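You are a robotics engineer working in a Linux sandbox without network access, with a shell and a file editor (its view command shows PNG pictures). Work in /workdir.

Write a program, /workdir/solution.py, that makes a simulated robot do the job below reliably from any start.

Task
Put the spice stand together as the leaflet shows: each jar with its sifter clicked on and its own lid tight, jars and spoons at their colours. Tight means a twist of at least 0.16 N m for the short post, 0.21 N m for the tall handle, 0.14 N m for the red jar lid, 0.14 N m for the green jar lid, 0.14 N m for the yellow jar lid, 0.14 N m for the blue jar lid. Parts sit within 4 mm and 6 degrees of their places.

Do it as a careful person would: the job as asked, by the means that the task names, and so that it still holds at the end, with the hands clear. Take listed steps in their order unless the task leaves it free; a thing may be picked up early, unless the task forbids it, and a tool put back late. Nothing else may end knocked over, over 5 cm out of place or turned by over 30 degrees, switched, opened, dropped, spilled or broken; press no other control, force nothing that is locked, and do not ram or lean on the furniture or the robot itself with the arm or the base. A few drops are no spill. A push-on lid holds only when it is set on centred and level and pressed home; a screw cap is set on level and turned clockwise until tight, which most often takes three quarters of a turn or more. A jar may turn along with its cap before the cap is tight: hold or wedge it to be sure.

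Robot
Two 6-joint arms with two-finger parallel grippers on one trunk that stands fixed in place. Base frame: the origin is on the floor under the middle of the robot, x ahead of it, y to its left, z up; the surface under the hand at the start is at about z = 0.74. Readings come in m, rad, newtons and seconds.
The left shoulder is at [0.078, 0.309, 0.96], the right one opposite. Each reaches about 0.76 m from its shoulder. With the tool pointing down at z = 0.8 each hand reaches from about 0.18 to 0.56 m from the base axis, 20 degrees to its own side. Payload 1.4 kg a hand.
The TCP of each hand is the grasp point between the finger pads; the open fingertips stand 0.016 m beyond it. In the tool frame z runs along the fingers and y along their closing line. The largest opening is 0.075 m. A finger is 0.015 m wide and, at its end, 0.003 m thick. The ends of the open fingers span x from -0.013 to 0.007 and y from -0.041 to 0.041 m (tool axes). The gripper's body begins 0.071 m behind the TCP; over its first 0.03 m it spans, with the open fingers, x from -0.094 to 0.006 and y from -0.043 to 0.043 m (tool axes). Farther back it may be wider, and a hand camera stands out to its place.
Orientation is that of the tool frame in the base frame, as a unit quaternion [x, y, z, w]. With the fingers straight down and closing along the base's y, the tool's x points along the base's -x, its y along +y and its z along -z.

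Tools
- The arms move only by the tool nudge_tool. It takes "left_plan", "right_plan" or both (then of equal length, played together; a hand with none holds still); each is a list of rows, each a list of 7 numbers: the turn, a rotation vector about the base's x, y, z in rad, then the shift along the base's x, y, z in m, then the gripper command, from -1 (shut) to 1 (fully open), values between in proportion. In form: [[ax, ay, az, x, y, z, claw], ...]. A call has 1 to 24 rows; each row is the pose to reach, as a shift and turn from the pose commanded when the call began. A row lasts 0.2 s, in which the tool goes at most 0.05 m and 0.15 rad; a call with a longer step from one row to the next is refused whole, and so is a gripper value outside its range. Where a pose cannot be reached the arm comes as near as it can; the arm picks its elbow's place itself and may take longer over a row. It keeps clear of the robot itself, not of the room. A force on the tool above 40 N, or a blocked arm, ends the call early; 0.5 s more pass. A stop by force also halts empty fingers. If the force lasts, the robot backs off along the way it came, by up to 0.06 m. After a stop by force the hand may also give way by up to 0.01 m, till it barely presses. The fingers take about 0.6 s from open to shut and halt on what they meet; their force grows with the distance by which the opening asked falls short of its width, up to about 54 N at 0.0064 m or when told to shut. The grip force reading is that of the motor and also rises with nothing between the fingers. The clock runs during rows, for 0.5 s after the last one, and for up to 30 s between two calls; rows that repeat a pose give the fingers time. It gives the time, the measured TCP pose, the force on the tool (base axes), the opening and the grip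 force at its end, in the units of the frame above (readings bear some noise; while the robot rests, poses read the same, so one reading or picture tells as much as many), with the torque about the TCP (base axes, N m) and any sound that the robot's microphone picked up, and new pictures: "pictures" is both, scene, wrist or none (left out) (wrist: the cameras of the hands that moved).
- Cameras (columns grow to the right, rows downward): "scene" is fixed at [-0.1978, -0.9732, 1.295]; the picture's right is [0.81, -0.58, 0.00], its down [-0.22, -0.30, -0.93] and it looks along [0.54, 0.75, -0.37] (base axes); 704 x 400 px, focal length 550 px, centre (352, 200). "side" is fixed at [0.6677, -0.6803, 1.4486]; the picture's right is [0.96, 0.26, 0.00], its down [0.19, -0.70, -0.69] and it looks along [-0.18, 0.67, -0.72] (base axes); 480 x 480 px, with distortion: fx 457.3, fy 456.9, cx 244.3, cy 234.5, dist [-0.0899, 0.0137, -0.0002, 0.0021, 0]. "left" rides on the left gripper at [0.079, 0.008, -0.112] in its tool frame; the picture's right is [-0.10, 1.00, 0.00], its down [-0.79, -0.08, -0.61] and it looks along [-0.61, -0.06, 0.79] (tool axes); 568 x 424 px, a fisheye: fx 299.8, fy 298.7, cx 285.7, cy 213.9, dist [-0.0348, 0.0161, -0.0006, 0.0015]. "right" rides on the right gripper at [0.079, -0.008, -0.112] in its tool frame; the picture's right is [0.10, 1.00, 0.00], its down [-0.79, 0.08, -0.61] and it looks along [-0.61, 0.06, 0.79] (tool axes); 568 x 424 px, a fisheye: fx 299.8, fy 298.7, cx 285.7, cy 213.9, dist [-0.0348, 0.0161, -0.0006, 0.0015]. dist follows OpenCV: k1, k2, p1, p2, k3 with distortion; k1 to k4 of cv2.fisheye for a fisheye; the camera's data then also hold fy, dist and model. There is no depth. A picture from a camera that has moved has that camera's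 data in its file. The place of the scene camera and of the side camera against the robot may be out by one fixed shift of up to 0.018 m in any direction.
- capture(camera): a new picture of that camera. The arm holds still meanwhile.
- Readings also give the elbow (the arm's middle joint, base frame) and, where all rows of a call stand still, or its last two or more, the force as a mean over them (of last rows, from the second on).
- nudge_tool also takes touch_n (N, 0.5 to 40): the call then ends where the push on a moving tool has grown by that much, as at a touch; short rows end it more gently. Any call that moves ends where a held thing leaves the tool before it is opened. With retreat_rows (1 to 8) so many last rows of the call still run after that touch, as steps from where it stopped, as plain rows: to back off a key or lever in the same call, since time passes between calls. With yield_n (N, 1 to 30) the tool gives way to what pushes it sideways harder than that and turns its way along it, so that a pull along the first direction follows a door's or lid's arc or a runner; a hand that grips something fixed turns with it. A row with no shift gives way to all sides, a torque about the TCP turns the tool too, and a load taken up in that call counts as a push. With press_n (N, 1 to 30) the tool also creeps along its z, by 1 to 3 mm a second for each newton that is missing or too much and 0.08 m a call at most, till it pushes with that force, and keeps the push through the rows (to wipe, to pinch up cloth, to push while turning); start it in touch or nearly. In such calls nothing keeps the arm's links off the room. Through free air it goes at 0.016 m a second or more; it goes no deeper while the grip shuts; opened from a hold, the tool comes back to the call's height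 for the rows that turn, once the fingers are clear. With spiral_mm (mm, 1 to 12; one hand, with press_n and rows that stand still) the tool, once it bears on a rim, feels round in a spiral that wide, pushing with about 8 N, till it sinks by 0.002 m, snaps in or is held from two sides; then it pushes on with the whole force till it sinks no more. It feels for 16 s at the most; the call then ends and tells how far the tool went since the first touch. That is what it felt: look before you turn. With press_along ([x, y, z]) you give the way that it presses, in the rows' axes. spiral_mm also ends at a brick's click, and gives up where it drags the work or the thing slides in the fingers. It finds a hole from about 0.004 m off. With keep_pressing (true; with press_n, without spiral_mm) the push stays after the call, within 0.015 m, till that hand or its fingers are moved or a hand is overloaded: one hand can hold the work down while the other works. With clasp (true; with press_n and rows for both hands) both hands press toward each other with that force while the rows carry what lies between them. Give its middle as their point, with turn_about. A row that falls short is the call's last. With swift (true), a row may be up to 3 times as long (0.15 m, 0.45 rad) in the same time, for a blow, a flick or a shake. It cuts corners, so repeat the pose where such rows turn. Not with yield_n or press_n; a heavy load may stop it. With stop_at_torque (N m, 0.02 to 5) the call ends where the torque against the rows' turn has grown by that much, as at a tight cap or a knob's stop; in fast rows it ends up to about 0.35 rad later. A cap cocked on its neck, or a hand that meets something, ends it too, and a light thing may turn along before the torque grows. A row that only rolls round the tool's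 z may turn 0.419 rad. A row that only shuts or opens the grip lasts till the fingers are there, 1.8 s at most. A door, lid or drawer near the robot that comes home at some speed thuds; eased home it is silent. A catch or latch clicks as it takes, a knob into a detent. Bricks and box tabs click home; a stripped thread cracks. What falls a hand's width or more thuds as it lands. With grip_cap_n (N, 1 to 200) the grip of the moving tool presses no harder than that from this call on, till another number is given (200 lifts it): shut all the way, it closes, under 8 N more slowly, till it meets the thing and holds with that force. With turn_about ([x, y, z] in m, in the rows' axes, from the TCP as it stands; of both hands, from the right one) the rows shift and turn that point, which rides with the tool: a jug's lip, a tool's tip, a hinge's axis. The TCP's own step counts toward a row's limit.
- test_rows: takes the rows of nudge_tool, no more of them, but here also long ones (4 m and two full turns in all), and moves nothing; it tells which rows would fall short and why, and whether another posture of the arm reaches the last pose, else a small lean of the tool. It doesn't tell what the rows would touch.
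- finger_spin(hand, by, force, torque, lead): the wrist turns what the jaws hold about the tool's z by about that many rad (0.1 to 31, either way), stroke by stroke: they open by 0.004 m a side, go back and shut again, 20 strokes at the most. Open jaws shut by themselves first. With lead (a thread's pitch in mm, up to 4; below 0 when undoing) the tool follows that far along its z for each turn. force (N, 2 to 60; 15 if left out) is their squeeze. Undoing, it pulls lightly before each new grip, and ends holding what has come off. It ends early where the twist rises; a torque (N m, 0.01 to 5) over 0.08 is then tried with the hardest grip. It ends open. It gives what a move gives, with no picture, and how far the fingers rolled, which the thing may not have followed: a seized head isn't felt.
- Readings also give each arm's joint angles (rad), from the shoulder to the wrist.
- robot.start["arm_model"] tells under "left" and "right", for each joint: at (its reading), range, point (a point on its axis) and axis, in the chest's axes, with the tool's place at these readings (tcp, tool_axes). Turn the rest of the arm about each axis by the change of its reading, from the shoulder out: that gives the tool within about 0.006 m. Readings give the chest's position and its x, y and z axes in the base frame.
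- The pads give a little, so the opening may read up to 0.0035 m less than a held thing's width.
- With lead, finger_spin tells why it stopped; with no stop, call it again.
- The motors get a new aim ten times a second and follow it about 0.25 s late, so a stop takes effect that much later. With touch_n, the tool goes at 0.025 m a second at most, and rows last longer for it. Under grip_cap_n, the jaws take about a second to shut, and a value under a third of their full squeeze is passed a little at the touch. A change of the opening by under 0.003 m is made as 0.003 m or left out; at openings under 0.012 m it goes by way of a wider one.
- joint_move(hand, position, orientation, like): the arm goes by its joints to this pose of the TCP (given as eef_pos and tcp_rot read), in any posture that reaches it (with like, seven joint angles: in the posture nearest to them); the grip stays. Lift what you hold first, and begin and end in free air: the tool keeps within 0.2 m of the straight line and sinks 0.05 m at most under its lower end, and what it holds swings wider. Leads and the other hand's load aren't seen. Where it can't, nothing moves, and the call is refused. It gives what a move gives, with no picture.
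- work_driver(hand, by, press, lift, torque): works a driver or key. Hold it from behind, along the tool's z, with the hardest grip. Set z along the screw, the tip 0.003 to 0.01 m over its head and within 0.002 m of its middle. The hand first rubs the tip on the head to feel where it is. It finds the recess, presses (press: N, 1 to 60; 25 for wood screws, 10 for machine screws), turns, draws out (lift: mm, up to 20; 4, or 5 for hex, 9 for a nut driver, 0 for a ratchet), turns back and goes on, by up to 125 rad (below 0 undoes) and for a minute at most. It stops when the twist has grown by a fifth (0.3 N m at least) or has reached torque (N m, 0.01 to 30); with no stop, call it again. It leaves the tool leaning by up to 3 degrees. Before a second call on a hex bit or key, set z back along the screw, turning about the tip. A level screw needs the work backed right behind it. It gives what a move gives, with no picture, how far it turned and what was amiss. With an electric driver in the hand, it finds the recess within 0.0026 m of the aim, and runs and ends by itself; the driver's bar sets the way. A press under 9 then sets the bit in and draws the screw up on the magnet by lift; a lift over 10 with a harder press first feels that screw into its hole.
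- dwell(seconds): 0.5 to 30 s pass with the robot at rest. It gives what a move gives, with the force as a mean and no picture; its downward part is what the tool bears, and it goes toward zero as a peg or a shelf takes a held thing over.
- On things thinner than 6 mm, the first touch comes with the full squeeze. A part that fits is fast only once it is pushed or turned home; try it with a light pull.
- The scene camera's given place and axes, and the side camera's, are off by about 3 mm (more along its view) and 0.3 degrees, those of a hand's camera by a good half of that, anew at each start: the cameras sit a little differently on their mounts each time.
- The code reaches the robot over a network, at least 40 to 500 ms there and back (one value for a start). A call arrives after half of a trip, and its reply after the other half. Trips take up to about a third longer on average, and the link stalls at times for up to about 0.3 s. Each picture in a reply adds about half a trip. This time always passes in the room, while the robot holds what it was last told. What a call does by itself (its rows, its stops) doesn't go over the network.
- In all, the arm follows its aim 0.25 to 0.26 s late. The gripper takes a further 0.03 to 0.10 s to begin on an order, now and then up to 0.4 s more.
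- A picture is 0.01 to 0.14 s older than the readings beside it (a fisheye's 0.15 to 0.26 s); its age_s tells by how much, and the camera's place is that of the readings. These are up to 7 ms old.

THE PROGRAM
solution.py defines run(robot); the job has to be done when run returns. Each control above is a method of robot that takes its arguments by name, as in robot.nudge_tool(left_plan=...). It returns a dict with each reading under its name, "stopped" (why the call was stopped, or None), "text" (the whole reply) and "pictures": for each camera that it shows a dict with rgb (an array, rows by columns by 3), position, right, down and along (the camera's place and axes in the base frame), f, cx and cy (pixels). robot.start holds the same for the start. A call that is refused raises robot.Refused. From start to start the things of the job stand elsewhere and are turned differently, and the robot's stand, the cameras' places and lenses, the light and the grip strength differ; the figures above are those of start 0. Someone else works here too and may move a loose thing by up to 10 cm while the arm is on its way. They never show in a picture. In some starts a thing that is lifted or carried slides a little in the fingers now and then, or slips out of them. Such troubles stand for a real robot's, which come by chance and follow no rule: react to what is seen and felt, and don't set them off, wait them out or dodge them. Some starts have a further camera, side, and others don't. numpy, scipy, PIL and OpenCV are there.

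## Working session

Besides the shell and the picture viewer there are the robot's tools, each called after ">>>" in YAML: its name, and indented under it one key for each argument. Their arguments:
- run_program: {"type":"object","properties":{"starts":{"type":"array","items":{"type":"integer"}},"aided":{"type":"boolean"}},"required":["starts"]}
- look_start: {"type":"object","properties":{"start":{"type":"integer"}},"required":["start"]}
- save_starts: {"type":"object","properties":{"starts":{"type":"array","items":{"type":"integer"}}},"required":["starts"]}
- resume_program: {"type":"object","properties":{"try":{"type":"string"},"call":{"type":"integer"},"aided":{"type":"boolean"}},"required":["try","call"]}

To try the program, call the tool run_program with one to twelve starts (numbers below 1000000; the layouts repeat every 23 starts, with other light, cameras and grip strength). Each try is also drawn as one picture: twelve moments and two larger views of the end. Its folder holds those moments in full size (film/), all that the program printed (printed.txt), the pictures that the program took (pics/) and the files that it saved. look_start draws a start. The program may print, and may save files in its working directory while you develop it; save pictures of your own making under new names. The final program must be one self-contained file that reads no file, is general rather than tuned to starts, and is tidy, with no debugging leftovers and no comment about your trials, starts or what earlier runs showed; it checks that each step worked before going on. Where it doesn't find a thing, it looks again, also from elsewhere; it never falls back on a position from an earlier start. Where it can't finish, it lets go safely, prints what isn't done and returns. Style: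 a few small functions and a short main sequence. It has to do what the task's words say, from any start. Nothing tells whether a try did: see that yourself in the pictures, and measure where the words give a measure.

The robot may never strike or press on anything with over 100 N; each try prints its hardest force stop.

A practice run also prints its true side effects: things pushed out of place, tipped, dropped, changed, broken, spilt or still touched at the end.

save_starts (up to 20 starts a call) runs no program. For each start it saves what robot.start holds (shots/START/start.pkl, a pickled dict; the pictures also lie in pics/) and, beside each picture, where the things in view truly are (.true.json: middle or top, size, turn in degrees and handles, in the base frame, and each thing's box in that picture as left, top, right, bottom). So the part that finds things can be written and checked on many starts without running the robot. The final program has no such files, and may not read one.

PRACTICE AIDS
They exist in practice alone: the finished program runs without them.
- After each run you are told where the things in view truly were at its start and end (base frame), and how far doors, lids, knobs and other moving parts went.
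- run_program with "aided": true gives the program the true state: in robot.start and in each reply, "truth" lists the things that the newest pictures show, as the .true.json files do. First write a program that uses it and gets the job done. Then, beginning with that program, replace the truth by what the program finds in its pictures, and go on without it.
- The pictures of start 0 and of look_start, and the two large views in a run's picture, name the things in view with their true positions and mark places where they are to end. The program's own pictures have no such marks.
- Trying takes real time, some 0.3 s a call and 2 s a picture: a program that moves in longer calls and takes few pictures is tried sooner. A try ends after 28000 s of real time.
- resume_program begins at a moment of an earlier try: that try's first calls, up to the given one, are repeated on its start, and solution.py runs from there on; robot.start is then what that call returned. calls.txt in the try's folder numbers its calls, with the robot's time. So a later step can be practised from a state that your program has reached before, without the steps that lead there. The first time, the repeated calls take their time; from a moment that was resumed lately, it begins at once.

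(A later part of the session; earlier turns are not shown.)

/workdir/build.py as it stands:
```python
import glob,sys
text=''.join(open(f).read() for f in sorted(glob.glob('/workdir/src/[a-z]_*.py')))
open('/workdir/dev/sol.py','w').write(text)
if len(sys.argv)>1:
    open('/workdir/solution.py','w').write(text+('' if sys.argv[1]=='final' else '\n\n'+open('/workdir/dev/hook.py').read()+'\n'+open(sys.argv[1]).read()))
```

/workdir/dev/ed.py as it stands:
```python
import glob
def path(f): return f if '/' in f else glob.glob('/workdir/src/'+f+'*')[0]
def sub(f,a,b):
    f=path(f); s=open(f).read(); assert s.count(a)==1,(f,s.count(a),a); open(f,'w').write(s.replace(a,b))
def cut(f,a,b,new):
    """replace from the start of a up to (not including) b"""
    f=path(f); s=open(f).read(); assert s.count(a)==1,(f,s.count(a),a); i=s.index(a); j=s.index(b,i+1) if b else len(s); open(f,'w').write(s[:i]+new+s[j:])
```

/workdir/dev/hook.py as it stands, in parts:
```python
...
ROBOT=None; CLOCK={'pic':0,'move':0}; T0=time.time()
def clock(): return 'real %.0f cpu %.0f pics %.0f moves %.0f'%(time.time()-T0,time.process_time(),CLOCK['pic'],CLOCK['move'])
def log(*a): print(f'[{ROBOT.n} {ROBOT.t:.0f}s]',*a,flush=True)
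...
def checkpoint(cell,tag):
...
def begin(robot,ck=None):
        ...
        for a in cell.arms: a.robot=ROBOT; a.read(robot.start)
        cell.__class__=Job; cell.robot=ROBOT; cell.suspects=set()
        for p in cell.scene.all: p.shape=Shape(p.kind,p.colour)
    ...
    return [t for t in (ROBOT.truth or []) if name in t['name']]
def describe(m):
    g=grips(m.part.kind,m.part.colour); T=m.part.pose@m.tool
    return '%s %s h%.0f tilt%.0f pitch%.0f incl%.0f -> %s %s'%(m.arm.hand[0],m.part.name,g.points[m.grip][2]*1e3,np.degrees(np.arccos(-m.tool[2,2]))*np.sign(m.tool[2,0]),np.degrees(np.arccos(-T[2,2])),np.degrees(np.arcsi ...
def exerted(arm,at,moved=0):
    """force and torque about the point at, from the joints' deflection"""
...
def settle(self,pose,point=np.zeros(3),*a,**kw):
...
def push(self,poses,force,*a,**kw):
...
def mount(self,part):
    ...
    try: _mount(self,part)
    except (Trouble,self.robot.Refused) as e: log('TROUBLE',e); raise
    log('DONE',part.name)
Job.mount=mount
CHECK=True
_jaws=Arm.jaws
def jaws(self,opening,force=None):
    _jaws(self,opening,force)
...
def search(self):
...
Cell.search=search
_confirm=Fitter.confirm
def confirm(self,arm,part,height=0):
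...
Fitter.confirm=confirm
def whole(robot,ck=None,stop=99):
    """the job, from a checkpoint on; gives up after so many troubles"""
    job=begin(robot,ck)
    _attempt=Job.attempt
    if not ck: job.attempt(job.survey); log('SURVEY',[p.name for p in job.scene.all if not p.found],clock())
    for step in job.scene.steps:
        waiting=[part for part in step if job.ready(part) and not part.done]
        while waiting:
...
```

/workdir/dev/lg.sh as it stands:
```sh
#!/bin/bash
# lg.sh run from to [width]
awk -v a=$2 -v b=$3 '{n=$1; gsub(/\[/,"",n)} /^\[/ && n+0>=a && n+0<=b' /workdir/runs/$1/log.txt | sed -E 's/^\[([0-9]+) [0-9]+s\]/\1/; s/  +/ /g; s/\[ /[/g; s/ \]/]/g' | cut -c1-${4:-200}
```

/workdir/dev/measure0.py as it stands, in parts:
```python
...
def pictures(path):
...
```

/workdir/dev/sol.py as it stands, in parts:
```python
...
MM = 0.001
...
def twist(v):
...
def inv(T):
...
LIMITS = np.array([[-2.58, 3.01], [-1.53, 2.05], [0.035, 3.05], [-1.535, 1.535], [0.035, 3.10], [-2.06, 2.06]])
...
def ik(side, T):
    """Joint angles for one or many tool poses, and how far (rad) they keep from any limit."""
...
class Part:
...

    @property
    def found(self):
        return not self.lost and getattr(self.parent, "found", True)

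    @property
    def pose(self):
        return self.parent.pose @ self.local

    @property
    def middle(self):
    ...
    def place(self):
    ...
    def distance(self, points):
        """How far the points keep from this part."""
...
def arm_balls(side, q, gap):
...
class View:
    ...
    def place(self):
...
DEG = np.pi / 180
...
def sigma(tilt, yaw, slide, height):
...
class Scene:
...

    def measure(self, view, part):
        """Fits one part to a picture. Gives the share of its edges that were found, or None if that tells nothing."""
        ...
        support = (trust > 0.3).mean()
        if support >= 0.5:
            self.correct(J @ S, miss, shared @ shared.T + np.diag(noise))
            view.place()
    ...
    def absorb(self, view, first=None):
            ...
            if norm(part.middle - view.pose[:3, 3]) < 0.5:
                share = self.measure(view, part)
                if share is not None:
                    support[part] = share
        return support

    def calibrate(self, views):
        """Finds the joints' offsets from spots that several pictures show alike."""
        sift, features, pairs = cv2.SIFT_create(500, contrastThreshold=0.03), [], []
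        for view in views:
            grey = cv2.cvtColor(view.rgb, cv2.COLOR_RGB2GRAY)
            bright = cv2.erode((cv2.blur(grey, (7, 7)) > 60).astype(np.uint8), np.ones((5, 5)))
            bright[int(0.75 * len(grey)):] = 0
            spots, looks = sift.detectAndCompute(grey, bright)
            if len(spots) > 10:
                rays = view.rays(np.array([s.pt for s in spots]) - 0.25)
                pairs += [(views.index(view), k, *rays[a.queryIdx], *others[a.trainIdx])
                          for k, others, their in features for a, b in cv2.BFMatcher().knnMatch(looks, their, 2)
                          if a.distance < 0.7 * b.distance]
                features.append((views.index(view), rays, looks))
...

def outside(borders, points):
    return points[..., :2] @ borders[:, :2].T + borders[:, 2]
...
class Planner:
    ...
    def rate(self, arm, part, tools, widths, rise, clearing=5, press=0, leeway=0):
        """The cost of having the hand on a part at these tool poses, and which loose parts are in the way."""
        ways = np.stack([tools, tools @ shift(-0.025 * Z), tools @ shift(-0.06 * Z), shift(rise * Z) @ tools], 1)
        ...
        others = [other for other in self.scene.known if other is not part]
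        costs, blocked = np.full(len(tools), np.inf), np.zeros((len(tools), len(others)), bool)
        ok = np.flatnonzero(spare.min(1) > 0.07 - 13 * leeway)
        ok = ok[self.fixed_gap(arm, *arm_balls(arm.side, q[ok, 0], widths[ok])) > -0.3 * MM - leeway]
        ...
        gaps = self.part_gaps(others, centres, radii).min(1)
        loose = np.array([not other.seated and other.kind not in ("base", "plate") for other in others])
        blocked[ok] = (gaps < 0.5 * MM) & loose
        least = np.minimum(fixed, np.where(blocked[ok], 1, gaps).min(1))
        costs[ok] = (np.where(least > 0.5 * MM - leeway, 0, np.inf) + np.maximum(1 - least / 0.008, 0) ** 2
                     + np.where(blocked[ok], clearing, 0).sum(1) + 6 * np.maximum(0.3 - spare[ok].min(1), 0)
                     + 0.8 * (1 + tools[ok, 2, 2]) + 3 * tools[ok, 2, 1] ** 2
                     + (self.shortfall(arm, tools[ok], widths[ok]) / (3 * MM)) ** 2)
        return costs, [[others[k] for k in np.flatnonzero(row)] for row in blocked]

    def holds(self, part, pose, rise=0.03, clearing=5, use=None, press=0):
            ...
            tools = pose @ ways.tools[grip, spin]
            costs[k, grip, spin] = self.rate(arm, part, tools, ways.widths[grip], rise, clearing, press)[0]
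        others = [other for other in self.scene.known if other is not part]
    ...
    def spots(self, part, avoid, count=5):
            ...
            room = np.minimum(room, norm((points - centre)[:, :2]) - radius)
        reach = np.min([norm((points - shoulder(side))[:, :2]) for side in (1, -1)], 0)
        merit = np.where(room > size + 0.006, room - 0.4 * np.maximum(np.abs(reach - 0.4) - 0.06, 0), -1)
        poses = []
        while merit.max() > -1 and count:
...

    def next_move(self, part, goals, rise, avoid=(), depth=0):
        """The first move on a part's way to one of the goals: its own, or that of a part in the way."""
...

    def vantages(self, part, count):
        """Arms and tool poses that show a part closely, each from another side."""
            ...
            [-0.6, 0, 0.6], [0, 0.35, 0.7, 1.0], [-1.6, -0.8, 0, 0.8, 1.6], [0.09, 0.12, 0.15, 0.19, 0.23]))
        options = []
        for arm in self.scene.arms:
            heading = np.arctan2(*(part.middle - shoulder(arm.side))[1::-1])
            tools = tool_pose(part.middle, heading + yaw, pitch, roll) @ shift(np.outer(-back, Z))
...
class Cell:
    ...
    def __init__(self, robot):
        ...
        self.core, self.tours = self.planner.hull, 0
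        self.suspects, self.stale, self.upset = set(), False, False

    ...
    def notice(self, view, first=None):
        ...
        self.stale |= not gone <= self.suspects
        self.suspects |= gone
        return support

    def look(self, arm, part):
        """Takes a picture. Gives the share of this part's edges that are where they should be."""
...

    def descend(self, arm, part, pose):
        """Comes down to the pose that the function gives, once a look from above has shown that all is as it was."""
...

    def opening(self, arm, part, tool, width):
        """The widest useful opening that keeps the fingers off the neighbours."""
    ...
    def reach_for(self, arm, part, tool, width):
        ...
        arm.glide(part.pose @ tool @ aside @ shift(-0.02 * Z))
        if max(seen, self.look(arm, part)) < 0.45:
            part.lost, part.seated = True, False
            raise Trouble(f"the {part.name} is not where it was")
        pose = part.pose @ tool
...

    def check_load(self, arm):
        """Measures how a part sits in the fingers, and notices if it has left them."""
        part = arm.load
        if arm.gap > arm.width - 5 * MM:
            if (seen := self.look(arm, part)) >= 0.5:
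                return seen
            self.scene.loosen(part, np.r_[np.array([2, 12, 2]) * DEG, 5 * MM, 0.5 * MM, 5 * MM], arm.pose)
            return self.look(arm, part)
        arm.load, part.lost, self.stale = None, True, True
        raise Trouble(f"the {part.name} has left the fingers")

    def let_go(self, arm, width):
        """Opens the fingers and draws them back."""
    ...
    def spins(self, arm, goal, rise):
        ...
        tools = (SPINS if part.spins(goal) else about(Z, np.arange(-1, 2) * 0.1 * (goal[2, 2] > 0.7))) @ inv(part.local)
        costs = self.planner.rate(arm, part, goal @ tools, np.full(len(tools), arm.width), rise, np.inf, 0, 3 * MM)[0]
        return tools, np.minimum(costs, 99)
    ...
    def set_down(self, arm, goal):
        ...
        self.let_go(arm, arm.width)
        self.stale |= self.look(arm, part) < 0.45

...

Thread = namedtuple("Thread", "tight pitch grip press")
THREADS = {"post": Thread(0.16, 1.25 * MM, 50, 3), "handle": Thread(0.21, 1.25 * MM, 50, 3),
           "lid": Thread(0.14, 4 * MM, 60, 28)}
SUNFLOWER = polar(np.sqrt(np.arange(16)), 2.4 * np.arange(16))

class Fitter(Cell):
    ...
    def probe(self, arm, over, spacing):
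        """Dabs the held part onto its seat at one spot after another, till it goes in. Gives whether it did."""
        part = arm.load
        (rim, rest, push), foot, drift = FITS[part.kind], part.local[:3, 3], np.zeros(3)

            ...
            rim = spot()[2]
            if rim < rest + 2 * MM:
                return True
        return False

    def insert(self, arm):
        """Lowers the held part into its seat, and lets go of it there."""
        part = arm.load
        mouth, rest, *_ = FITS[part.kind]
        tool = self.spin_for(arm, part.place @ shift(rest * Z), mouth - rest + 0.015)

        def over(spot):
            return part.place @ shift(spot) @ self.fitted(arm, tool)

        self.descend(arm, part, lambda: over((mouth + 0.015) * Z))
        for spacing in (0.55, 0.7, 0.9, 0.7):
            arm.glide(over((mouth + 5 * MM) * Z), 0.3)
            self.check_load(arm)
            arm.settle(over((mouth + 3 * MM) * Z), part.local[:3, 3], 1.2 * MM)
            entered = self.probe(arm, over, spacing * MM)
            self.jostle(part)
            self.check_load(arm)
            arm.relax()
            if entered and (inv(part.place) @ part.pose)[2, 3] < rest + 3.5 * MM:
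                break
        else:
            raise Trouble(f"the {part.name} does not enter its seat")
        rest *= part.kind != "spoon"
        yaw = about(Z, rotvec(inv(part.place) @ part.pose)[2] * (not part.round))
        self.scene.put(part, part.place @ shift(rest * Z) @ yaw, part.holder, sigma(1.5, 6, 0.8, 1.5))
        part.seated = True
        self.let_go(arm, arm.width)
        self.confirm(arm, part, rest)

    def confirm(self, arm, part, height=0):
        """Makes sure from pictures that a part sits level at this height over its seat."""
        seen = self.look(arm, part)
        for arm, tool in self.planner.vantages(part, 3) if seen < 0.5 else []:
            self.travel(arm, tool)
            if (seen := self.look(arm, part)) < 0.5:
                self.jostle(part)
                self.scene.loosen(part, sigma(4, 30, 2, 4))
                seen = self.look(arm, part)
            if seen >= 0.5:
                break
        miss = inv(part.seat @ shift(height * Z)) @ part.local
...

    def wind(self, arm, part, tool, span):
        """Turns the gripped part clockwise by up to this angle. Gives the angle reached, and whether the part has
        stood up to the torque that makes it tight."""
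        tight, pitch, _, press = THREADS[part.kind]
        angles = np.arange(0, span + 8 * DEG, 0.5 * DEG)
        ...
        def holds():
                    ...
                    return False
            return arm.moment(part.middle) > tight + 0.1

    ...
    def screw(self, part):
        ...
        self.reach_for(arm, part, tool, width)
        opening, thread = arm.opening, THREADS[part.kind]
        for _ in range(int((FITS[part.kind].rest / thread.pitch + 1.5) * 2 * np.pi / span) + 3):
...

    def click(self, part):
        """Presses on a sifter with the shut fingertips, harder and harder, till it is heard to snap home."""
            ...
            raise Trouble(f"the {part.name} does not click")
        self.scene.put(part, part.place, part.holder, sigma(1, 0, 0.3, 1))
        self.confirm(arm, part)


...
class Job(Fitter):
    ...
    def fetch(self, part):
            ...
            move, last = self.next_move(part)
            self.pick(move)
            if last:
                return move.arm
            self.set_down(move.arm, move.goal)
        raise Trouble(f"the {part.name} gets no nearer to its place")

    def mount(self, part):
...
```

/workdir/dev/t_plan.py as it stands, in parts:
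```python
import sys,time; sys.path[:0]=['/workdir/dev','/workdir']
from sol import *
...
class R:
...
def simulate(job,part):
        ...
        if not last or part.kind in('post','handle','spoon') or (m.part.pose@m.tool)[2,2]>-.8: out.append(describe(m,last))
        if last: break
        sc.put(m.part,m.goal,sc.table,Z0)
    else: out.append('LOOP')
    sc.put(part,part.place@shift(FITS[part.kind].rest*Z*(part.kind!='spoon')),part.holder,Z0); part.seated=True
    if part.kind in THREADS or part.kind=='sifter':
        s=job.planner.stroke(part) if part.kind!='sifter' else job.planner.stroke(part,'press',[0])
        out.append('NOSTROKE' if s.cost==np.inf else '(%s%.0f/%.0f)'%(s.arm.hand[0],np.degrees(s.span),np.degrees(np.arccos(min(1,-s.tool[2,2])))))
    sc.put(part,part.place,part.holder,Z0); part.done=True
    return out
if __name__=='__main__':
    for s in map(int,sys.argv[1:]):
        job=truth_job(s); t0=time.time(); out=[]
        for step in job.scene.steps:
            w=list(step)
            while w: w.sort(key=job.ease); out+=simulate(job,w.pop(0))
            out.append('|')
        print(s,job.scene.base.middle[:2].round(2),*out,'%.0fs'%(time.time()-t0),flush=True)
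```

```bash
cd /workdir && cat > /tmp/t.py <<'EOF'
import sys; sys.path[:0]=['/workdir/dev','/workdir']
from t_plan import *
for s in range(23):
    th=things(s); R=lambda t:min(norm((np.array(t['centre'])-shoulder(k))[:2]) for k in(1,-1))
    print(s,'base %.3f'%R([t for t in th if 'base' in t['name']][0]),*['%s %.3f'%(short(t['name']),R(t)) for t in th if R(t)>.665],end=' | ')
EOF
python3 /tmp/t.py
cat > /tmp/e.py <<'EOF'
import sys; sys.path.insert(0,'/workdir/dev')
from ed import *
# ---- scene: second chance for the part looked at
sub('d_','''    def measure(self, view, part):''','''    def measure(self, view, part, enough=0.5):''')
sub('d_','''        if support >= 0.5:
            self.correct(''','''        if support >= enough:
            self.correct(''')
sub('d_','''                share = self.measure(view, part)
                if share is not None:
                    support[part] = share
        return support
''','''                share = self.measure(view, part)
                if part is first and share is not None and share < 0.5:
                    share = self.catch(view, part)
                if share is not None:
                    support[part] = share
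        return support

    def catch(self, view, part):
        """Fits a part that may have shifted more than was allowed for."""
        free = part.parent is not self.table or not part.round
        for doubt, enough in ((sigma(1.5 * free, 3, 1.5, free), 0.5), (sigma(5 * free, 10, 4, 3 * free), 0.55)):
            spread = self.spread.copy()
            self.loosen(part, doubt)
            if (share := self.measure(view, part, enough) or 0) >= enough:
                return share
            self.spread = spread
        return self.measure(view, part, 0.36)
''')

# ---- planner: berth and pull
sub('f_','''def outside(borders, points):''','''def remoteness(points):
    """How far points lie from the nearer shoulder, seen from above."""
    return np.min([norm((points - shoulder(side))[..., :2]) for side in (1, -1)], 0)


def outside(borders, points):''')
sub('f_','''        reach = np.min([norm((points - shoulder(side))[:, :2]) for side in (1, -1)], 0)
        merit = np.where(room > size + 0.006, room - 0.4 * np.maximum(np.abs(reach - 0.4) - 0.06, 0), -1)
''','''        merit = np.where(room > size + 0.006, room - 0.4 * np.maximum(np.abs(remoteness(points) - 0.4) - 0.06, 0), -1)
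''')
sub('f_','''    def vantages(self, part, count):''','''    def berth(self):
        """The next move that brings the base within easy reach: its own, or that of a part in its way."""
        base, others = self.scene.base, [part for part in self.scene.known if part is not self.scene.base]
        points = GRID[::3, ::3].reshape(-1, 3)
        points = points[(remoteness(points) < 0.44) & (points[:, 0] > 0.375) & (outside(self.hull, points).max(-1) < -0.06)]
        steps = (points - base.middle) * [1, 1, 0]
        lanes = base.middle + np.linspace(0, 1, 6)[:, None] * steps[:, None]
        gaps = np.array([norm((lanes[:, :, None] - apply(part.pose, part.shape.skin))[..., :2]).min(-1) for part in others])
        blocked = gaps.min(-1) < np.minimum(gaps[..., 0] - 0.004, base.radius + 0.022)
        costs = 25 * norm(steps) + [{"plate": 99, "jar": 1.5}.get(part.kind, 1) for part in others] @ blocked
        best = (costs + self.whim * self.random.random(len(costs))).argmin()
        avoid = [(point, base.radius + 0.025) for point in lanes[best]]
        if blocked[:, best].any():
            moves = (self.clearing(others[k], avoid, 0) for k in np.flatnonzero(blocked[:, best]))
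            return next(filter(None, moves), None)
        goal, ways = shift(steps[best]) @ base.pose, grips("base", None)
        costs = self.holds(base, base.pose, 0.005) + self.holds(base, goal, 0.005)
        k, grip, spin = np.unravel_index(costs.argmin(), costs.shape)
        move = Move(self.scene.arms[k], base, grip, ways.tools[grip, spin], goal)
        return self.unblock([(move, np.stack([base.pose, goal]) @ move.tool)], 0.005, avoid, 0)

    def pull(self, part):
        """A move that draws a far part nearer, with the shut fingertips bearing on its top."""
        yaw, pitch, roll = (a.ravel() * DEG for a in np.meshgrid(
            [-15, 0, 15], [35, 45, 55, 62, 67, 72], [-105, -90, -60, 0, 60, 90, 105]))
        spots = apply(part.pose, np.outer([0.15, 0.35, 0.55] if part.lying else [0.5], part.height * Z))
        spots[:, 2] = apply(part.pose, part.shape.skin)[:, 2].max()
        best, least = None, np.inf
        for arm in self.scene.arms:
            back = unit((shoulder(arm.side) - part.middle) * [1, 1, 0])
            spot = spots[(spots @ back).argmax()] + 0.003 * back + 0.003 * Z
            tools = tool_pose(spot, np.arctan2(-back[1], -back[0]) + yaw, pitch, roll) @ shift(-14.5 * MM * Z)
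            ways = np.stack([tools, shift(0.015 * Z) @ tools, shift(0.05 * back) @ tools], 1)
            q, spare = ik(arm.side, ways)
            centres, radii = arm_balls(arm.side, q, 0)
            others = [other for other in self.scene.known if other is not part]
            blocked = self.part_gaps(others, centres, radii).min(1) < 0.003
            costs = (blocked @ [99 if other.seated or other.kind == "base" else 5 for other in others]
                     + 10 * np.maximum(0.2 - spare.min(1), 0) + pitch + np.abs(yaw) + self.whim * self.random.random(len(yaw)))
            costs[(spare.min(1) < 0.02) | (self.fixed_gap(arm, centres, radii).min(1) < 0.002)] = np.inf
            if costs.min() < min(least, 99):
                k, least = costs.argmin(), costs.min()
                best = Move(arm, part, None, inv(part.pose) @ tools[k], shift(0.05 * back) @ part.pose), ways[k]
        return best and self.unblock([best], 0.015, [], 0)

    def vantages(self, part, count):''')
cut('f_','    def next_move(self, part, goals, rise, avoid=(), depth=0):','    def berth(self):','''    def unblock(self, moves, rise, avoid, depth):
        """The first of these moves, or, where a part is in their way, the move that clears it."""
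        base, blockers = self.scene.base, []
        avoid = [*avoid, (base.middle, base.radius + 0.022)]
        for move, tools in moves:
            arm, part = move.arm, move.part
            others = [other for other in self.scene.known if other is not part and other.loose]
            width = 0 if move.grip is None else grips(part.kind, part.colour).widths[move.grip] + 2 * PLAY
            q = ik(arm.side, np.vstack([tools, shift(rise * Z) @ tools, *(tools @ shift(-s * Z) for s in (0.025, 0.06))]))[0]
            gaps = self.part_gaps(others, *arm_balls(arm.side, q, width)).min(0)
            blockers += [other for other, gap in zip(others, gaps) if gap < 0.5 * MM]
            centres, radii = arm_balls(arm.side, q, OPEN)
            avoid += [(c, r) for row in centres for c, r in zip(row, radii) if c[2] - r < SKY]
            avoid.append((apply(move.goal, part.height / 2 * Z), part.reach))
        return self.clearing(blockers[0], avoid, depth) if blockers else moves[0][0]

    def next_move(self, part, goals, rise, avoid=(), depth=0):
        """The first move on a part's way to one of the goals: its own, or that of a part in the way."""
        base = self.scene.base
        if moves := self.route(part, goals, rise, [*avoid, (base.middle, base.radius + 0.022)]):
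            return self.unblock(moves, rise, avoid, depth)
        return self.pull(part) if remoteness(part.middle) > 0.62 and part.kind != "jar" else None

''')
sub('f_','''        loose = np.array([not other.seated and other.kind not in ("base", "plate") for other in others])
        blocked[ok] = (gaps < 0.5 * MM) & loose
        least = np.minimum(fixed, np.where(blocked[ok], 1, gaps).min(1))
''','''        blocked = (gaps < 0.5 * MM - leeway) & [other.loose for other in others]
        least = np.minimum(fixed, np.where(blocked, 1, gaps).min(1))
''')
sub('f_','''        costs, blocked = np.full(len(tools), np.inf), np.zeros((len(tools), len(others)), bool)
''','''        costs = np.full(len(tools), np.inf)
''')
sub('f_','np.where(blocked[ok], clearing, 0)','np.where(blocked, clearing, 0)')
sub('f_','''        return costs, [[others[k] for k in np.flatnonzero(row)] for row in blocked]
''','''        return costs
''')
sub('f_','''"""The cost of having the hand on a part at these tool poses, and which loose parts are in the way."""''','''"""The cost of having the hand on a part at these tool poses; each loose part in the way adds to it."""''')
sub('f_','rise, clearing, press)[0]','rise, clearing, press)')
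sub('g_','rise, np.inf, 0, 3 * MM)[0]','rise, np.inf, 0, 3 * MM)')
sub('b_','''    @property
    def pose(self):
        return self.parent.pose @ self.local
''','''    @property
    def loose(self):
        return not self.seated and self.kind not in ("base", "plate")

    @property
    def pose(self):
        return self.parent.pose @ self.local
''')

# ---- cell
sub('g_','''        self.suspects |= gone
        return support
''','''        self.suspects |= gone
        self.fresh |= support.keys()
        return support
''')
sub('g_','self.suspects, self.stale, self.upset = set(), False, False','self.suspects, self.fresh, self.stale, self.upset = set(), set(), False, False')
cut('g_','    def descend(self, arm, part, pose):','    def opening(','''    def watch(self, arm, pose):
        """Looks for each loose jar that could have been moved to where the hand is going."""
        centres, radii = arm_balls(arm.side, ik(arm.side, pose)[0], OPEN)
        low = centres[centres[:, 2] - radii < SKY - 0.01]
        for jar in self.scene.jars if len(low) and getattr(arm.load, "kind", None) != "jar" else []:
            if jar.found and jar.loose and jar not in self.fresh and jar.distance(low).min() < 0.11:
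                for _, tool in self.planner.vantages(jar, 1, [arm]):
                    self.travel(arm, tool)
                    self.look(arm, jar)

    def descend(self, arm, part, pose):
        """Comes down to the pose that the function gives, once a look from above has shown that all is as it was."""
        seen, self.fresh = 0, set()
        for rise in self.planner.descent(arm, pose()):
            self.travel(arm, shift(rise * Z) @ pose())
            seen = self.check_load(arm) if arm.load else self.look(arm, part)
            if rise:
                self.watch(arm, pose() @ shift(0.03 * Z))
            if self.stale:
                raise Trouble("something has been moved")
        return seen

''')
sub('f_','def vantages(self, part, count):','def vantages(self, part, count, arms=None):')
sub('f_','''        options = []
        for arm in self.scene.arms:
            heading''','''        options = []
        for arm in arms or self.scene.arms:
            heading''')
sub('g_','''        if max(seen, self.look(arm, part)) < 0.45:
            part.lost, part.seated = True, False
''','''        if max(seen, self.look(arm, part)) < 0.36:
            part.lost = not part.seated
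''')
cut('g_','    def check_load(self, arm):','    def let_go(','''    def check_load(self, arm):
        """Measures how a part sits in the fingers, and notices if it has left them."""
        part = arm.load
        seen = self.look(arm, part)
        if arm.gap < arm.width - 5 * MM:
            arm.load, part.lost, self.stale = None, True, True
            raise Trouble(f"the {part.name} has left the fingers")
        return seen

''')
cut('g_','        self.stale |= self.look(arm, part) < 0.45',None,'''        self.stale |= self.look(arm, part) < 0.36

    def draw(self, move, force):
        """Slides a part that the hand grips or bears on along the table, and notes where it should then be."""
        arm, part, start = move.arm, move.part, move.arm.pose
        step = (move.goal - part.pose)[:3, 3] * [1, 1, 0]
        poses = between(start, shift(step) @ start, int(norm(step) / (4 * MM)) + 1)
        stopped = arm.push(poses, force[0] * unit(step) - force[1] * Z)
        arm.relax()
        gone = shift((arm.pose - start)[:3, 3] * [1, 1, 0])
        self.scene.put(part, gone @ part.pose, self.scene.table, sigma(0.1, 5, 4, 0.1))
        if stopped:
            raise Trouble(f"the {part.name} does not slide")

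    def slide_base(self, move):
        """Slides the base by its stud."""
        arm, width = move.arm, grips("base", None).widths[move.grip]
        self.reach_for(arm, move.part, move.tool, width)
        arm.jaws(0, GRIPS["base"][3])
        if abs(arm.gap - width) > 4.5 * MM:
            raise Trouble("the fingers missed the stud of the base")
        self.draw(move, (5, -1))
        self.let_go(arm, width)
        self.stale |= self.look(arm, move.part) < 0.5

    def pull(self, move):
        """Draws a part that is too far off to be gripped nearer with the fingertips."""
        arm, part = move.arm, move.part
        arm.jaws(0, GRIPS["press"][3])
        step = move.goal @ inv(part.pose)
        self.descend(arm, part, lambda: shift(0.015 * Z) @ step @ part.pose @ move.tool)
        arm.settle(shift(0.012 * Z) @ part.pose @ move.tool, within=2 * MM)
        self.look(arm, part)
        arm.push([shift(-0.004 * Z) @ part.pose @ move.tool], -3 * Z, 16 * MM * Z)
        self.draw(move, (1.5, 3))
        arm.glide(shift(0.03 * Z) @ arm.pose)
        arm.jaws(OPEN)
        self.stale |= self.look(arm, part) < 0.5

    def carry_out(self, move):
        """Brings a part to another place on the table."""
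        if move.part is self.scene.base:
            self.slide_base(move)
        elif move.grip is None:
            self.pull(move)
        else:
            self.pick(move)
            self.set_down(move.arm, move.goal)
''')

# ---- fitter
cut('h_','Thread = namedtuple(','SUNFLOWER','''Thread = namedtuple("Thread", "tight pitch grip")
THREADS = {"post": Thread(0.16, 1.25 * MM, 50), "handle": Thread(0.21, 1.25 * MM, 50), "lid": Thread(0.14, 4 * MM, 60)}
''')
sub('h_','(rim, rest, push), foot, drift','(rim, rest, slack, push), foot, drift')
sub('h_','if rim < rest + 2 * MM:','if rim < rest + slack:')
cut('h_','    def insert(self, arm):','    def wind(','''    def insert(self, arm):
        """Lowers the held part into its seat, and lets go of it there."""
        part = arm.load
        mouth, rest, slack, _ = FITS[part.kind]
        tool = self.spin_for(arm, part.place @ shift(rest * Z), mouth - rest + 0.015)

        def over(spot):
            return part.place @ shift(spot) @ self.fitted(arm, tool)

        self.descend(arm, part, lambda: over((mouth + 0.015) * Z))
        for spacing in (0.55, 0.7, 0.9, 0.6, 0.8, 1.1):
            arm.glide(over((mouth + 5 * MM) * Z), 0.3)
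            self.check_load(arm)
            arm.settle(over((mouth + 3 * MM) * Z), part.local[:3, 3], 1.2 * MM)
            self.probe(arm, over, spacing * MM)
            self.jostle(part)
            self.check_load(arm)
            arm.relax()
            if (inv(part.place) @ part.pose)[2, 3] < max(rest + slack, mouth - (6 * MM if part.kind == "lid" else 0.03)):
                break
        else:
            raise Trouble(f"the {part.name} does not enter its seat")
        rest *= part.kind != "spoon"
        yaw = about(Z, rotvec(inv(part.place) @ part.pose)[2] * (not part.round))
        self.scene.put(part, part.place @ shift(rest * Z) @ yaw, part.holder, sigma(1.5, 6, 0.6, 2))
        part.seated = True
        self.let_go(arm, arm.width)
        if not self.sits(arm, part, min(rest + slack + 3 * MM, mouth - 1.5 * MM)):
            part.seated = False
            raise Trouble(f"the {part.name} does not sit in its place")

    def sits(self, arm, part, height):
        """Whether pictures, if need be from several sides, show a part level in its seat and under this height."""
        def good():
            miss = inv(part.seat) @ part.local
            return miss[2, 3] < height and norm(miss[:2, 3]) < 5 * MM and miss[2, 2] > np.cos(6 * DEG)

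        seen = self.look(arm, part)
        for arm, tool in [] if seen >= 0.5 and good() else self.planner.vantages(part, 3):
            self.travel(arm, tool)
            self.jostle(part)
            self.scene.loosen(part, sigma(1, 3, 0.5, 1.5))
            seen = max(seen, share := self.look(arm, part))
            if share >= 0.5 and good():
                break
        if seen < 0.36:
            part.seated, part.lost = False, True
        return part.seated and good()

''')
sub('h_','tight, pitch, _, press = THREADS[part.kind]','(tight, pitch, _), press = THREADS[part.kind], PRESSES[part.kind]')
sub('h_','def wind(self, arm, part, tool, span):','def wind(self, arm, part, tool, span, reserve):')
sub('h_','''stood up to the torque that makes it tight."""''','''stood up to the torque that makes it tight, with a reserve for the friction in the joints."""''')
sub('h_','return arm.moment(part.middle) > tight + 0.1','return arm.moment(part.middle) > tight + reserve')
cut('h_','        opening, thread = arm.opening, THREADS[part.kind]','    def click(','''        opening, thread, turned = arm.opening, THREADS[part.kind], 0
        length = FITS[part.kind].rest / thread.pitch * 2 * np.pi
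        for _ in range(int((length + 3 * np.pi) / span) + 3):
            arm.settle(part.pose @ tool, within=1.3 * MM)
            arm.jaws(0, thread.grip)
            if abs(arm.gap - width) > 4.5 * MM:
                raise Trouble(f"the {part.name} is not gripped well")
            angle, firm = self.wind(arm, part, tool, span, 0.1 if turned < length + np.pi else 0.06)
            turned += angle
            arm.relax()
            arm.jaws(opening)
            self.scene.loosen(part, sigma(0.2, 0, 0.05, 0.7))
            self.jostle(part)
            if firm:
                self.let_go(arm, width)
                if self.sits(arm, part, 3 * MM):
                    return
                break
            back = np.linspace(-angle, 0, int(angle / (7 * DEG)) + 2)
            arm.drive([arm.reading(T) for T in part.pose @ about(Z, back) @ tool], 1)
            self.look(arm, part)
        raise Trouble(f"the {part.name} does not go down tight")

''')
sub('h_','''        self.scene.put(part, part.place, part.holder, sigma(1, 0, 0.3, 1))
        self.confirm(arm, part)
''','''        self.scene.put(part, part.place, part.holder, sigma(1, 0, 0.3, 1))
''')
sub('h_','''            self.pick(move)
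            if last:
                return move.arm
            self.set_down(move.arm, move.goal)
        raise Trouble(f"the {part.name} gets no nearer to its place")
''','''            if last:
                self.pick(move)
                return move.arm
            self.carry_out(move)
        raise Trouble(f"the {part.name} gets no nearer to its place")

    def berth(self):
        """Slides a base that stands too far off for the work to where the hands reach all round it."""
        for _ in range(8):
            if self.stale or not self.scene.base.found:
                self.search()
            if not self.scene.base.found or remoteness(self.scene.base.middle) < 0.465:
                return
            if not (move := self.planner.berth()):
                raise Trouble("the base cannot be brought nearer")
            self.carry_out(move)
''')
sub('h_','''    job.attempt(job.survey)
''','''    job.attempt(job.survey)
    job.attempt(job.berth)
''')
sub('h_','''        """Dabs the held part onto its seat at one spot after another, till it goes in. Gives whether it did."""''','''        """Dabs the held part onto its seat at one spot after another, till it goes in."""''')
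sub('h_','''                return True
        return False

    def insert''','''                return

    def insert''')
H='/workdir/dev/hook.py'
cut(H,'_confirm=Fitter.confirm','def whole(','''_sits=Fitter.sits
def sits(self,arm,part,height):
    ok=_sits(self,arm,part,height)
    m=inv(part.seat)@part.local; log('CONFIRM',part.name,m[:3,3]*1e3,'tilt %.1f'%np.degrees(np.arccos(min(1,m[2,2]))),'' if ok else 'BAD'); return ok
Fitter.sits=sits
_berth=Planner.berth
def berth(self):
    m=_berth(self); log('MOVE berth',m and describe(m)); return m
Planner.berth=berth
''')
sub(H,"    _attempt=Job.attempt\n","")
sub(H,"if not p.found],clock())\n    for step","if not p.found],clock()); checkpoint(job,'%04ds'%ROBOT.n)\n    if not job.scene.post.seated: job.attempt(job.berth)\n    for step")
sub(H,"cell.suspects=set()","cell.suspects=set(); cell.fresh=set()")
cut(H,'def describe(m):','def exerted','''def describe(m):
    g=grips(m.part.kind,m.part.colour); T=m.part.pose@m.tool; ac=lambda c:np.degrees(np.arccos(min(1,c)))
    return '%s %s %s t%.0f p%.0f i%.0f -> %s %s'%(m.arm.hand[0],m.part.name,'PULL' if m.grip is None else 'h%.0f'%(g.points[m.grip][2]*1e3),ac(-m.tool[2,2])*np.sign(m.tool[2,0]),ac(-T[2,2]),np.degrees(np.arcsin(abs(T[2,1]))),'up' if m.goal[2,2]>.7 else 'lying',m.goal[:2,3].round(2).tolist())
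''')
sub(H,"    except (Trouble,self.robot.Refused) as e: log('TROUBLE',e); raise\n","    except (Trouble,self.robot.Refused) as e: raise\n")
sub(H,"CHECK=True\n","CHECK=True\nsol.print=lambda *a: log('TROUBLE',*a)\n")
EOF
python3 /tmp/e.py && python3 build.py && python3 -c "
import sys; sys.path.insert(0,'dev'); import hook"
```

```text
0 base 0.497 post 0.675 handle 0.713 | 1 base 0.518 | 2 base 0.498 green lid 0.698 post 0.723 handle 0.667 | 3 base 0.489 blue jar 0.677 green lid 0.672 handle 0.673 | 4 base 0.490 green lid 0.738 post 0.727 | 5 base 0.490 green lid 0.668 | 6 base 0.511 handle 0.689 | 7 base 0.501 | 8 base 0.455 handle 0.672 | 9 base 0.468 | 10 base 0.523 post 0.675 | 11 base 0.494 blue jar 0.686 green lid 0.715 | 12 base 0.507 red lid 0.683 | 13 base 0.547 post 0.682 | 14 base 0.526 post 0.716 | 15 base 0.560 handle 0.717 | 16 base 0.407 | 17 base 0.385 | 18 base 0.462 | 19 base 0.480 green lid 0.740 | 20 base 0.485 blue jar 0.684 post 0.746 | 21 base 0.523 blue jar 0.690 | 22 base 0.376 | 
```

```bash
cd /workdir && cat > dev/t_dry.py <<'EOF'
"""the whole job on a kinematic stand-in, without pictures. Arguments: layouts (truth scenes) or checkpoints"""
import sys,time,pickle; sys.path[:0]=['/workdir/dev','/workdir']
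import sol
from t_plan import *
OUT=[]; rnd=np.random.default_rng(0)
sol.DRAG=np.zeros(6); sol.FLEX=0; sol.print=lambda *a: OUT.append('!!'+str(a[0]).replace('the ',''))
def send(self,aims,openings=None,pictures='none',**o):
    aims=np.clip(aims,*LIMITS.T); self.q=self.aim=aims[-1]
    if openings: self.opening=openings[-1]
    if own_gap(self.side,*arm_balls(self.side,aims,self.opening)).min()<-.003: OUT.append('BODY')
Arm.send=send; Arm.reset=lambda s:None
_push=Arm.push
def push(self,poses,forces,*a,**k):
    _push(self,poses,forces,*a,**k); self.q=self.aim=np.clip(self.reading(poses[-1]),*LIMITS.T); self.snaps+=np.min(forces)<-30; self.n=getattr(self,'n',0)+1
Arm.push=push; Arm.moment=lambda s,a:.5*(s.n>4)
def jaws(self,o,f=None): self.opening=o; self.gap=o or getattr(self,'w',0)
Arm.jaws=jaws
_reach=Cell.reach_for
def reach(self,arm,part,tool,width): arm.w=width; arm.n=0; _reach(self,arm,part,tool,width)
Cell.reach_for=reach
def look(self,arm,part): self.fresh.add(part); return 1.
Cell.look=look
def search(self): self.stale=False; self.tour()
Cell.search=search; Arm.picture=lambda s:None
_pick=Cell.pick
def pick(self,m):
    _pick(self,m); a=m.arm; a.load.local=twist(rnd.normal(size=6)*[.005,.025,.005,.0007,0,.0007])@a.load.local
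Cell.pick=pick
Fitter.probe=lambda s,arm,over,sp: arm.glide(over(FITS[arm.load.kind].rest*Z))
Fitter.sits=lambda s,*a:True
def desc(m,last=False): return '%s:%s PULL p%.0f'%(m.arm.hand[0],m.part.name,np.degrees(np.arccos(-(m.part.pose@m.tool)[2,2]))) if m.grip is None else describe(m,last)+('%s'%m.goal[:2,3].round(2) if m.part.kind=='base' else '')
_carry=Cell.carry_out
def carry(self,m): OUT.append(desc(m)); _carry(self,m)
Cell.carry_out=carry
_next=Job.next_move
def nxt(self,part):
    m,last=_next(self,part)
    if last and V and (m.part.pose@m.tool)[2,2]>-.75: OUT.append(desc(m,True))
    return m,last
Job.next_move=nxt
_stroke=Planner.stroke
def stroke(self,part,*a):
    s=_stroke(self,part,*a)
    if part.seated and not a: OUT.append('(%s%.0f/%.0f)'%(s.arm.hand[0],s.span/DEG,np.arccos(min(1,-s.tool[2,2]))/DEG))
    return s
Planner.stroke=stroke
V=False
def dry(s):
    global rnd; OUT.clear(); t0=time.time()
    if s.isdigit():
        rnd=np.random.default_rng(int(s)); job=truth_job(int(s)%23,(int(s)//23%2,int(s)//23%2))
        for a in job.arms: a.error[:6]=rnd.normal(size=6)*ARM_SPREAD[:6]
    else:
        job=pickle.load(open(f'/workdir/runs/{s}.pkl','rb'))[0]; job.fresh=set()
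    job.robot=type('R',(),{'Refused':ZeroDivisionError}); job.stale=False
    for a in job.arms: a.bias*=0
    if not job.scene.post.seated: job.attempt(job.berth)
    for step in job.scene.steps:
        w=[p for p in step if job.ready(p) and not p.done]
        while w: w.sort(key=job.ease); job.attempt(job.mount,w.pop(0))
    job.attempt(job.park)
    out=[o for k,o in enumerate(OUT) if k==0 or o!=OUT[k-1]]
    print(s,*out,'MISSING' if (m:=[p.name for st in job.scene.steps for p in st if not p.done]) else '',*m,'%.0fs'%(time.time()-t0),flush=True)
if __name__=='__main__':
    for s in sys.argv[1:]: dry(s)
EOF
export OMP_NUM_THREADS=1 OPENBLAS_NUM_THREADS=1; (python3 dev/t_dry.py 0 1 2 3 4 5 6 7 8 9 10 11 > /tmp/a 2>&1 & python3 dev/t_dry.py 12 13 14 15 16 17 18 19 20 21 22 > /tmp/b 2>&1; wait); cat /tmp/a /tmp/b | cut -c1-600
```

```text
0 r:base h23 t15 p15>up[ 0.44 -0.07] r:post h12 t-90 p45 i45>ly (r210/0) r:blue jar h64 t-45 p45>up (r120/15) (r75/10) (l60/30) (r60/30) (r75/10)  26s
1 r:red jar h64 t-0 p0>up !!base cannot be brought nearer r:post h21 t-105 p33 i30>ly (r150/15) (r90/30) !!no hand can bring yellow jar to its place l:sifter PULL p55 (l75/48) (r90/40) (r45/40) l:yellow spoon h58 t-90 p2>ly l:blue spoon h58 t90 p0>ly MISSING yellow jar sifter yellow lid 19s
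2 r:red jar h64 t-0 p0>up r:base h23 t15 p15>up[ 0.45 -0.1 ] r:post h12 t90 p45 i45>ly (r195/0) (r120/15) l:sifter h5 t-30 p30>up (r75/0) (r75/10) (r90/10) r:green lid PULL p45 (r60/30) !!no hand can bring blue spoon to its place MISSING blue spoon 26s
3 r:base h23 t-0 p0>up[ 0.41 -0.05] r:post h21 t-135 p45>ly (r195/0) (r135/15) (r90/10) (r45/10) (r60/30) l:yellow spoon h58 t-90 p2>ly l:blue spoon h58 t90 p0>ly  24s
4 l:sifter h5 t-0 p0>up l:base h23 t-0 p0>up[0.41 0.04] l:blue jar h64 t-55 p55>up (l195/0) (l135/15) (l60/30) (l75/10) l:yellow lid h12 t-48 p48>up (l90/10) r:green lid PULL p62 (l75/0) l:green spoon h58 t-90 p15 i15>ly !!no hand can bring yellow spoon to its place !!no hand can bring blue spoon to its place MISSING yellow spoon blue spoon 27s
5 r:red jar h64 t-0 p0>up r:base h23 t-0 p0>up[ 0.41 -0.05] (r195/0) (r120/15) (r60/30) (r60/0) (r90/10)  20s
6 l:sifter h5 t-0 p0>up r:base h23 t-15 p15>up[ 0.41 -0.05] (r195/0) r:yellow jar h64 t-35 p35>up (r135/15) r:blue jar h64 t-55 p55>up (r75/0) (r90/10) (r75/10) (r60/30) l:yellow spoon h58 t-90 p30 i30>ly l:blue spoon h58 t90 p0>ly  23s
7 l:yellow spoon h58 t55 p33>ly !!yellow spoon cannot be put there as it is held l:yellow spoon h58 t55 p33>ly !!yellow spoon cannot be put there as it is held l:yellow spoon h58 t55 p33>ly l:base h23 t-30 p30>up[0.45 0.1 ] r:post h30 t-120 p33 i15>ly (l195/0) (l120/15) !!no free way for left arm MISSING yellow jar blue jar red jar sifter sifter sifter sifter green lid yellow lid blue lid red lid green spoon yellow spoon blue spoon red spoon 82s
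8 (r210/0) (r120/15) (r60/20) (r60/10) (r60/30) (r60/0)  20s
9 r:sifter h5 t-0 p0>up r:base h23 t-0 p0>up[ 0.44 -0.07] (r195/0) (r135/15) (r45/0) (r75/40) (r75/10) !!no hand can bring blue spoon to its place l:yellow spoon h58 t-90 p2>ly MISSING blue spoon 22s
10 r:red jar h64 t-0 p0>up r:base h23 t-15 p15>up[ 0.44 -0.07] r:yellow jar h64 t-24 p24>up r:post h30 t-135 p47 i15>ly (r210/0) (r120/15) (r90/10) (r75/10) (r60/30) (r60/0) l:yellow spoon h58 t90 p2>ly l:blue spoon h58 t90 p0>ly  26s
11 l:sifter h5 t-0 p0>up !!base cannot be brought nearer (l165/15) (l105/30) !!no free way for left arm r:green jar h64 t-24 p24>up !!no free way for left arm r:yellow lid h12 t-30 p30>up (l60/40) (r75/40) (l90/40) !!no free way for right arm MISSING green jar sifter green lid green spoon yellow spoon blue spoon 126s
12 l:sifter h5 t-0 p0>up l:base h23 t15 p15>up[0.41 0.04] (l210/0) (l120/15) (l60/30) (l75/10) (l45/0) (l75/10) !!no hand can bring blue spoon to its place !!no hand can bring green spoon to its place !!no hand can bring yellow spoon to its place MISSING green spoon yellow spoon blue spoon 25s
13 r:handle h84 t-77 p18 i15>up r:base h23 t-30 p30>up[ 0.42 -0.06] (r195/0) (r135/15) (r90/10) (r60/30) (r60/0) (r90/10) !!no hand can bring yellow spoon to its place l:green spoon h58 t90 p3>ly MISSING yellow spoon 23s
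14 r:green jar h64 t-0 p0>up r:handle h46 t-120 p33>ly l:base h23 t-30 p30>up[ 0.42 -0.06] r:post PULL p45 r:post h30 t-135 p47 i15>ly (r195/0) r:handle h56 t90 p3>ly (r120/15) (r90/10) (r60/0) (r60/30) !!no hand can bring yellow spoon to its place l:blue spoon h58 t90 p0>ly MISSING yellow spoon 33s
15 l:sifter h5 t-0 p0>up l:post h21 t-135 p45>ly l:base h23 t-30 p30>up[0.41 0.04] l:post h21 t-135 p47 i15>ly (l195/0) (l135/15) r:sifter PULL p35 (l60/30) (l45/0) (l75/10) l:green spoon h58 t90 p3>ly l:yellow spoon h58 t90 p2>ly !!no free way for right arm  43s
16 r:post h21 t-120 p30>ly (l210/0) (l120/15) (l90/10) BODY (r90/10) (l45/10) (l90/10) !!no free way for right arm MISSING green spoon red spoon 47s
17 (r195/0) (r135/15) BODY (r60/30) (r75/0) (r90/10) (r105/0)  17s
18 r:post h21 t65 p38 i30>ly (r180/15) (r120/30) (l90/40) (r45/0) (r60/20) (r60/30) l:blue spoon h58 t-90 p0>ly  18s
19 r:sifter h5 t-0 p0>up r:base h23 t-0 p0>up[ 0.41 -0.05] (r195/0) !!no free way for left arm BODY (r195/0) !!no free way for left arm BODY (r195/0) BODY (r135/15) (r75/0) (r60/30) (r90/10) r:green lid PULL p62 r:green lid h12 t-48 p48>up (r90/10) l:green spoon h58 t-76 p11>ly !!green spoon cannot be put there as it is held  25s
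20 r:base h23 t-0 p0>up[ 0.4  -0.04] r:yellow jar h64 t-45 p45>up (r195/0) (r135/15) (r60/0) (r90/10) (r45/10) (r90/10) l:yellow spoon h58 t90 p2>ly  21s
21 r:red jar h64 t-0 p0>up l:post h12 t-135 p45>ly r:base h23 t-15 p15>up[ 0.44 -0.07] l:post h12 t-135 p45>ly (r195/0) r:green jar h64 t-0 p0>up (r120/15) (r75/10) (r60/0) (r60/30)  25s
22 (r195/0) (r225/0) BODY (r75/0) (r90/10) (r105/0) (r60/30) !!no hand can bring red spoon to its place MISSING red spoon 22s
```

```bash
cd /workdir
cat > /tmp/t.py <<'EOF'
import sys; sys.path[:0]=['/workdir/dev','/workdir']
import t_dry; from t_dry import *
np.set_printoptions(precision=1,suppress=True,linewidth=200)
_n=Job.next_move; seen=set()
def n(self,part):
    try: return _n(self,part)
    except Trouble:
        if part.kind=='spoon' and part not in seen:
            seen.add(part); pl=self.planner; pl.whim=0; g=grips('spoon',part.colour)
            a=pl.holds(part,part.pose); b=pl.holds(part,part.place@shift(.015*Z),.062); d=part.place[:3,3]-self.scene.base.middle
            tilt=np.degrees(np.arccos(-g.tools[:,0,2,2]))*np.sign(g.tools[:,0,2,0])
            f=lambda c:[sorted({int(round(t)) for t in tilt[np.isfinite(c[k].min(1))]}) for k in(0,1)]
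            print(part.name,'at',part.middle[:2]*100,'socket dir %.0f'%np.degrees(np.arctan2(d[1],d[0])),'pick',f(a),'place',f(b),'spots',len(pl.spots(part,[(self.scene.base.middle,.104)])))
        raise
Job.next_move=n
for s in sys.argv[1:]: dry(s)
EOF
export OMP_NUM_THREADS=1 OPENBLAS_NUM_THREADS=1; (python3 /tmp/t.py 2 4 9 22 > /tmp/a 2>&1 & python3 /tmp/t.py 12 13 14 > /tmp/b 2>&1; wait); cat /tmp/a /tmp/b | sed -E 's/^([0-9]+) .*(base[^]]*\]).*/\1 \2/' | cut -c1-250
```

```text
blue spoon at [55.4 17.4] socket dir -35 pick [[-90, 90], []] place [[], [-76, -69, -62, -55, -48, 48, 55, 62, 69]] spots 30
2 base h23 t15 p15>up[ 0.5 -0.1]
yellow spoon at [27.1 13.2] socket dir -102 pick [[], []] place [[48, 55], [-69, 48, 55, 62, 69, 76]] spots 30
blue spoon at [28.7 17.2] socket dir -12 pick [[], []] place [[], [-69, -62, -55, -48, 48, 55, 62, 69]] spots 30
4 base h23 t-0 p0>up[0.4 0. ]
blue spoon at [48.3 13.9] socket dir 27 pick [[-90, 90], []] place [[-76, -69, -62, -55, -48, 48, 55, 62], []] spots 30
9 base h23 t-0 p0>up[ 0.4 -0.1]
red spoon at [21.7 14.8] socket dir 156 pick [[-90, 69, 76, 90], [48, 55, 62, 69, 76]] place [[-76], []] spots 30
22 (r195/0) (r225/0) BODY (r75/0) (r90/10) (r105/0) (r60/30) !!no hand can bring red spoon to its place MISSING red spoon 28s
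blue spoon at [29.1 18.1] socket dir 152 pick [[], [90]] place [[-76, -69, -62, -55, -48, 48, 55], [-48]] spots 30
green spoon at [24.1  8.9] socket dir -28 pick [[], []] place [[], [-76, 48, 55, 62, 69]] spots 30
yellow spoon at [26.5 14.2] socket dir 62 pick [[], []] place [[-76, -69, 48, 55, 62, 69, 76], []] spots 30
12 base h23 t15 p15>up[0.4 0. ]
yellow spoon at [49.  20.1] socket dir -69 pick [[-90, -76, 62, 69, 76, 90], []] place [[], [-76, -69, 48, 55, 62, 69]] spots 30
13 base h23 t-30 p30>up[ 0.4 -0.1]
yellow spoon at [48.  20.5] socket dir -75 pick [[-90, -76, 62, 69, 76, 90], []] place [[], [-76, -69, 48, 55, 62, 69, 76]] spots 30
14 base h23 t-30 p30>up[ 0.4 -0.1]
```

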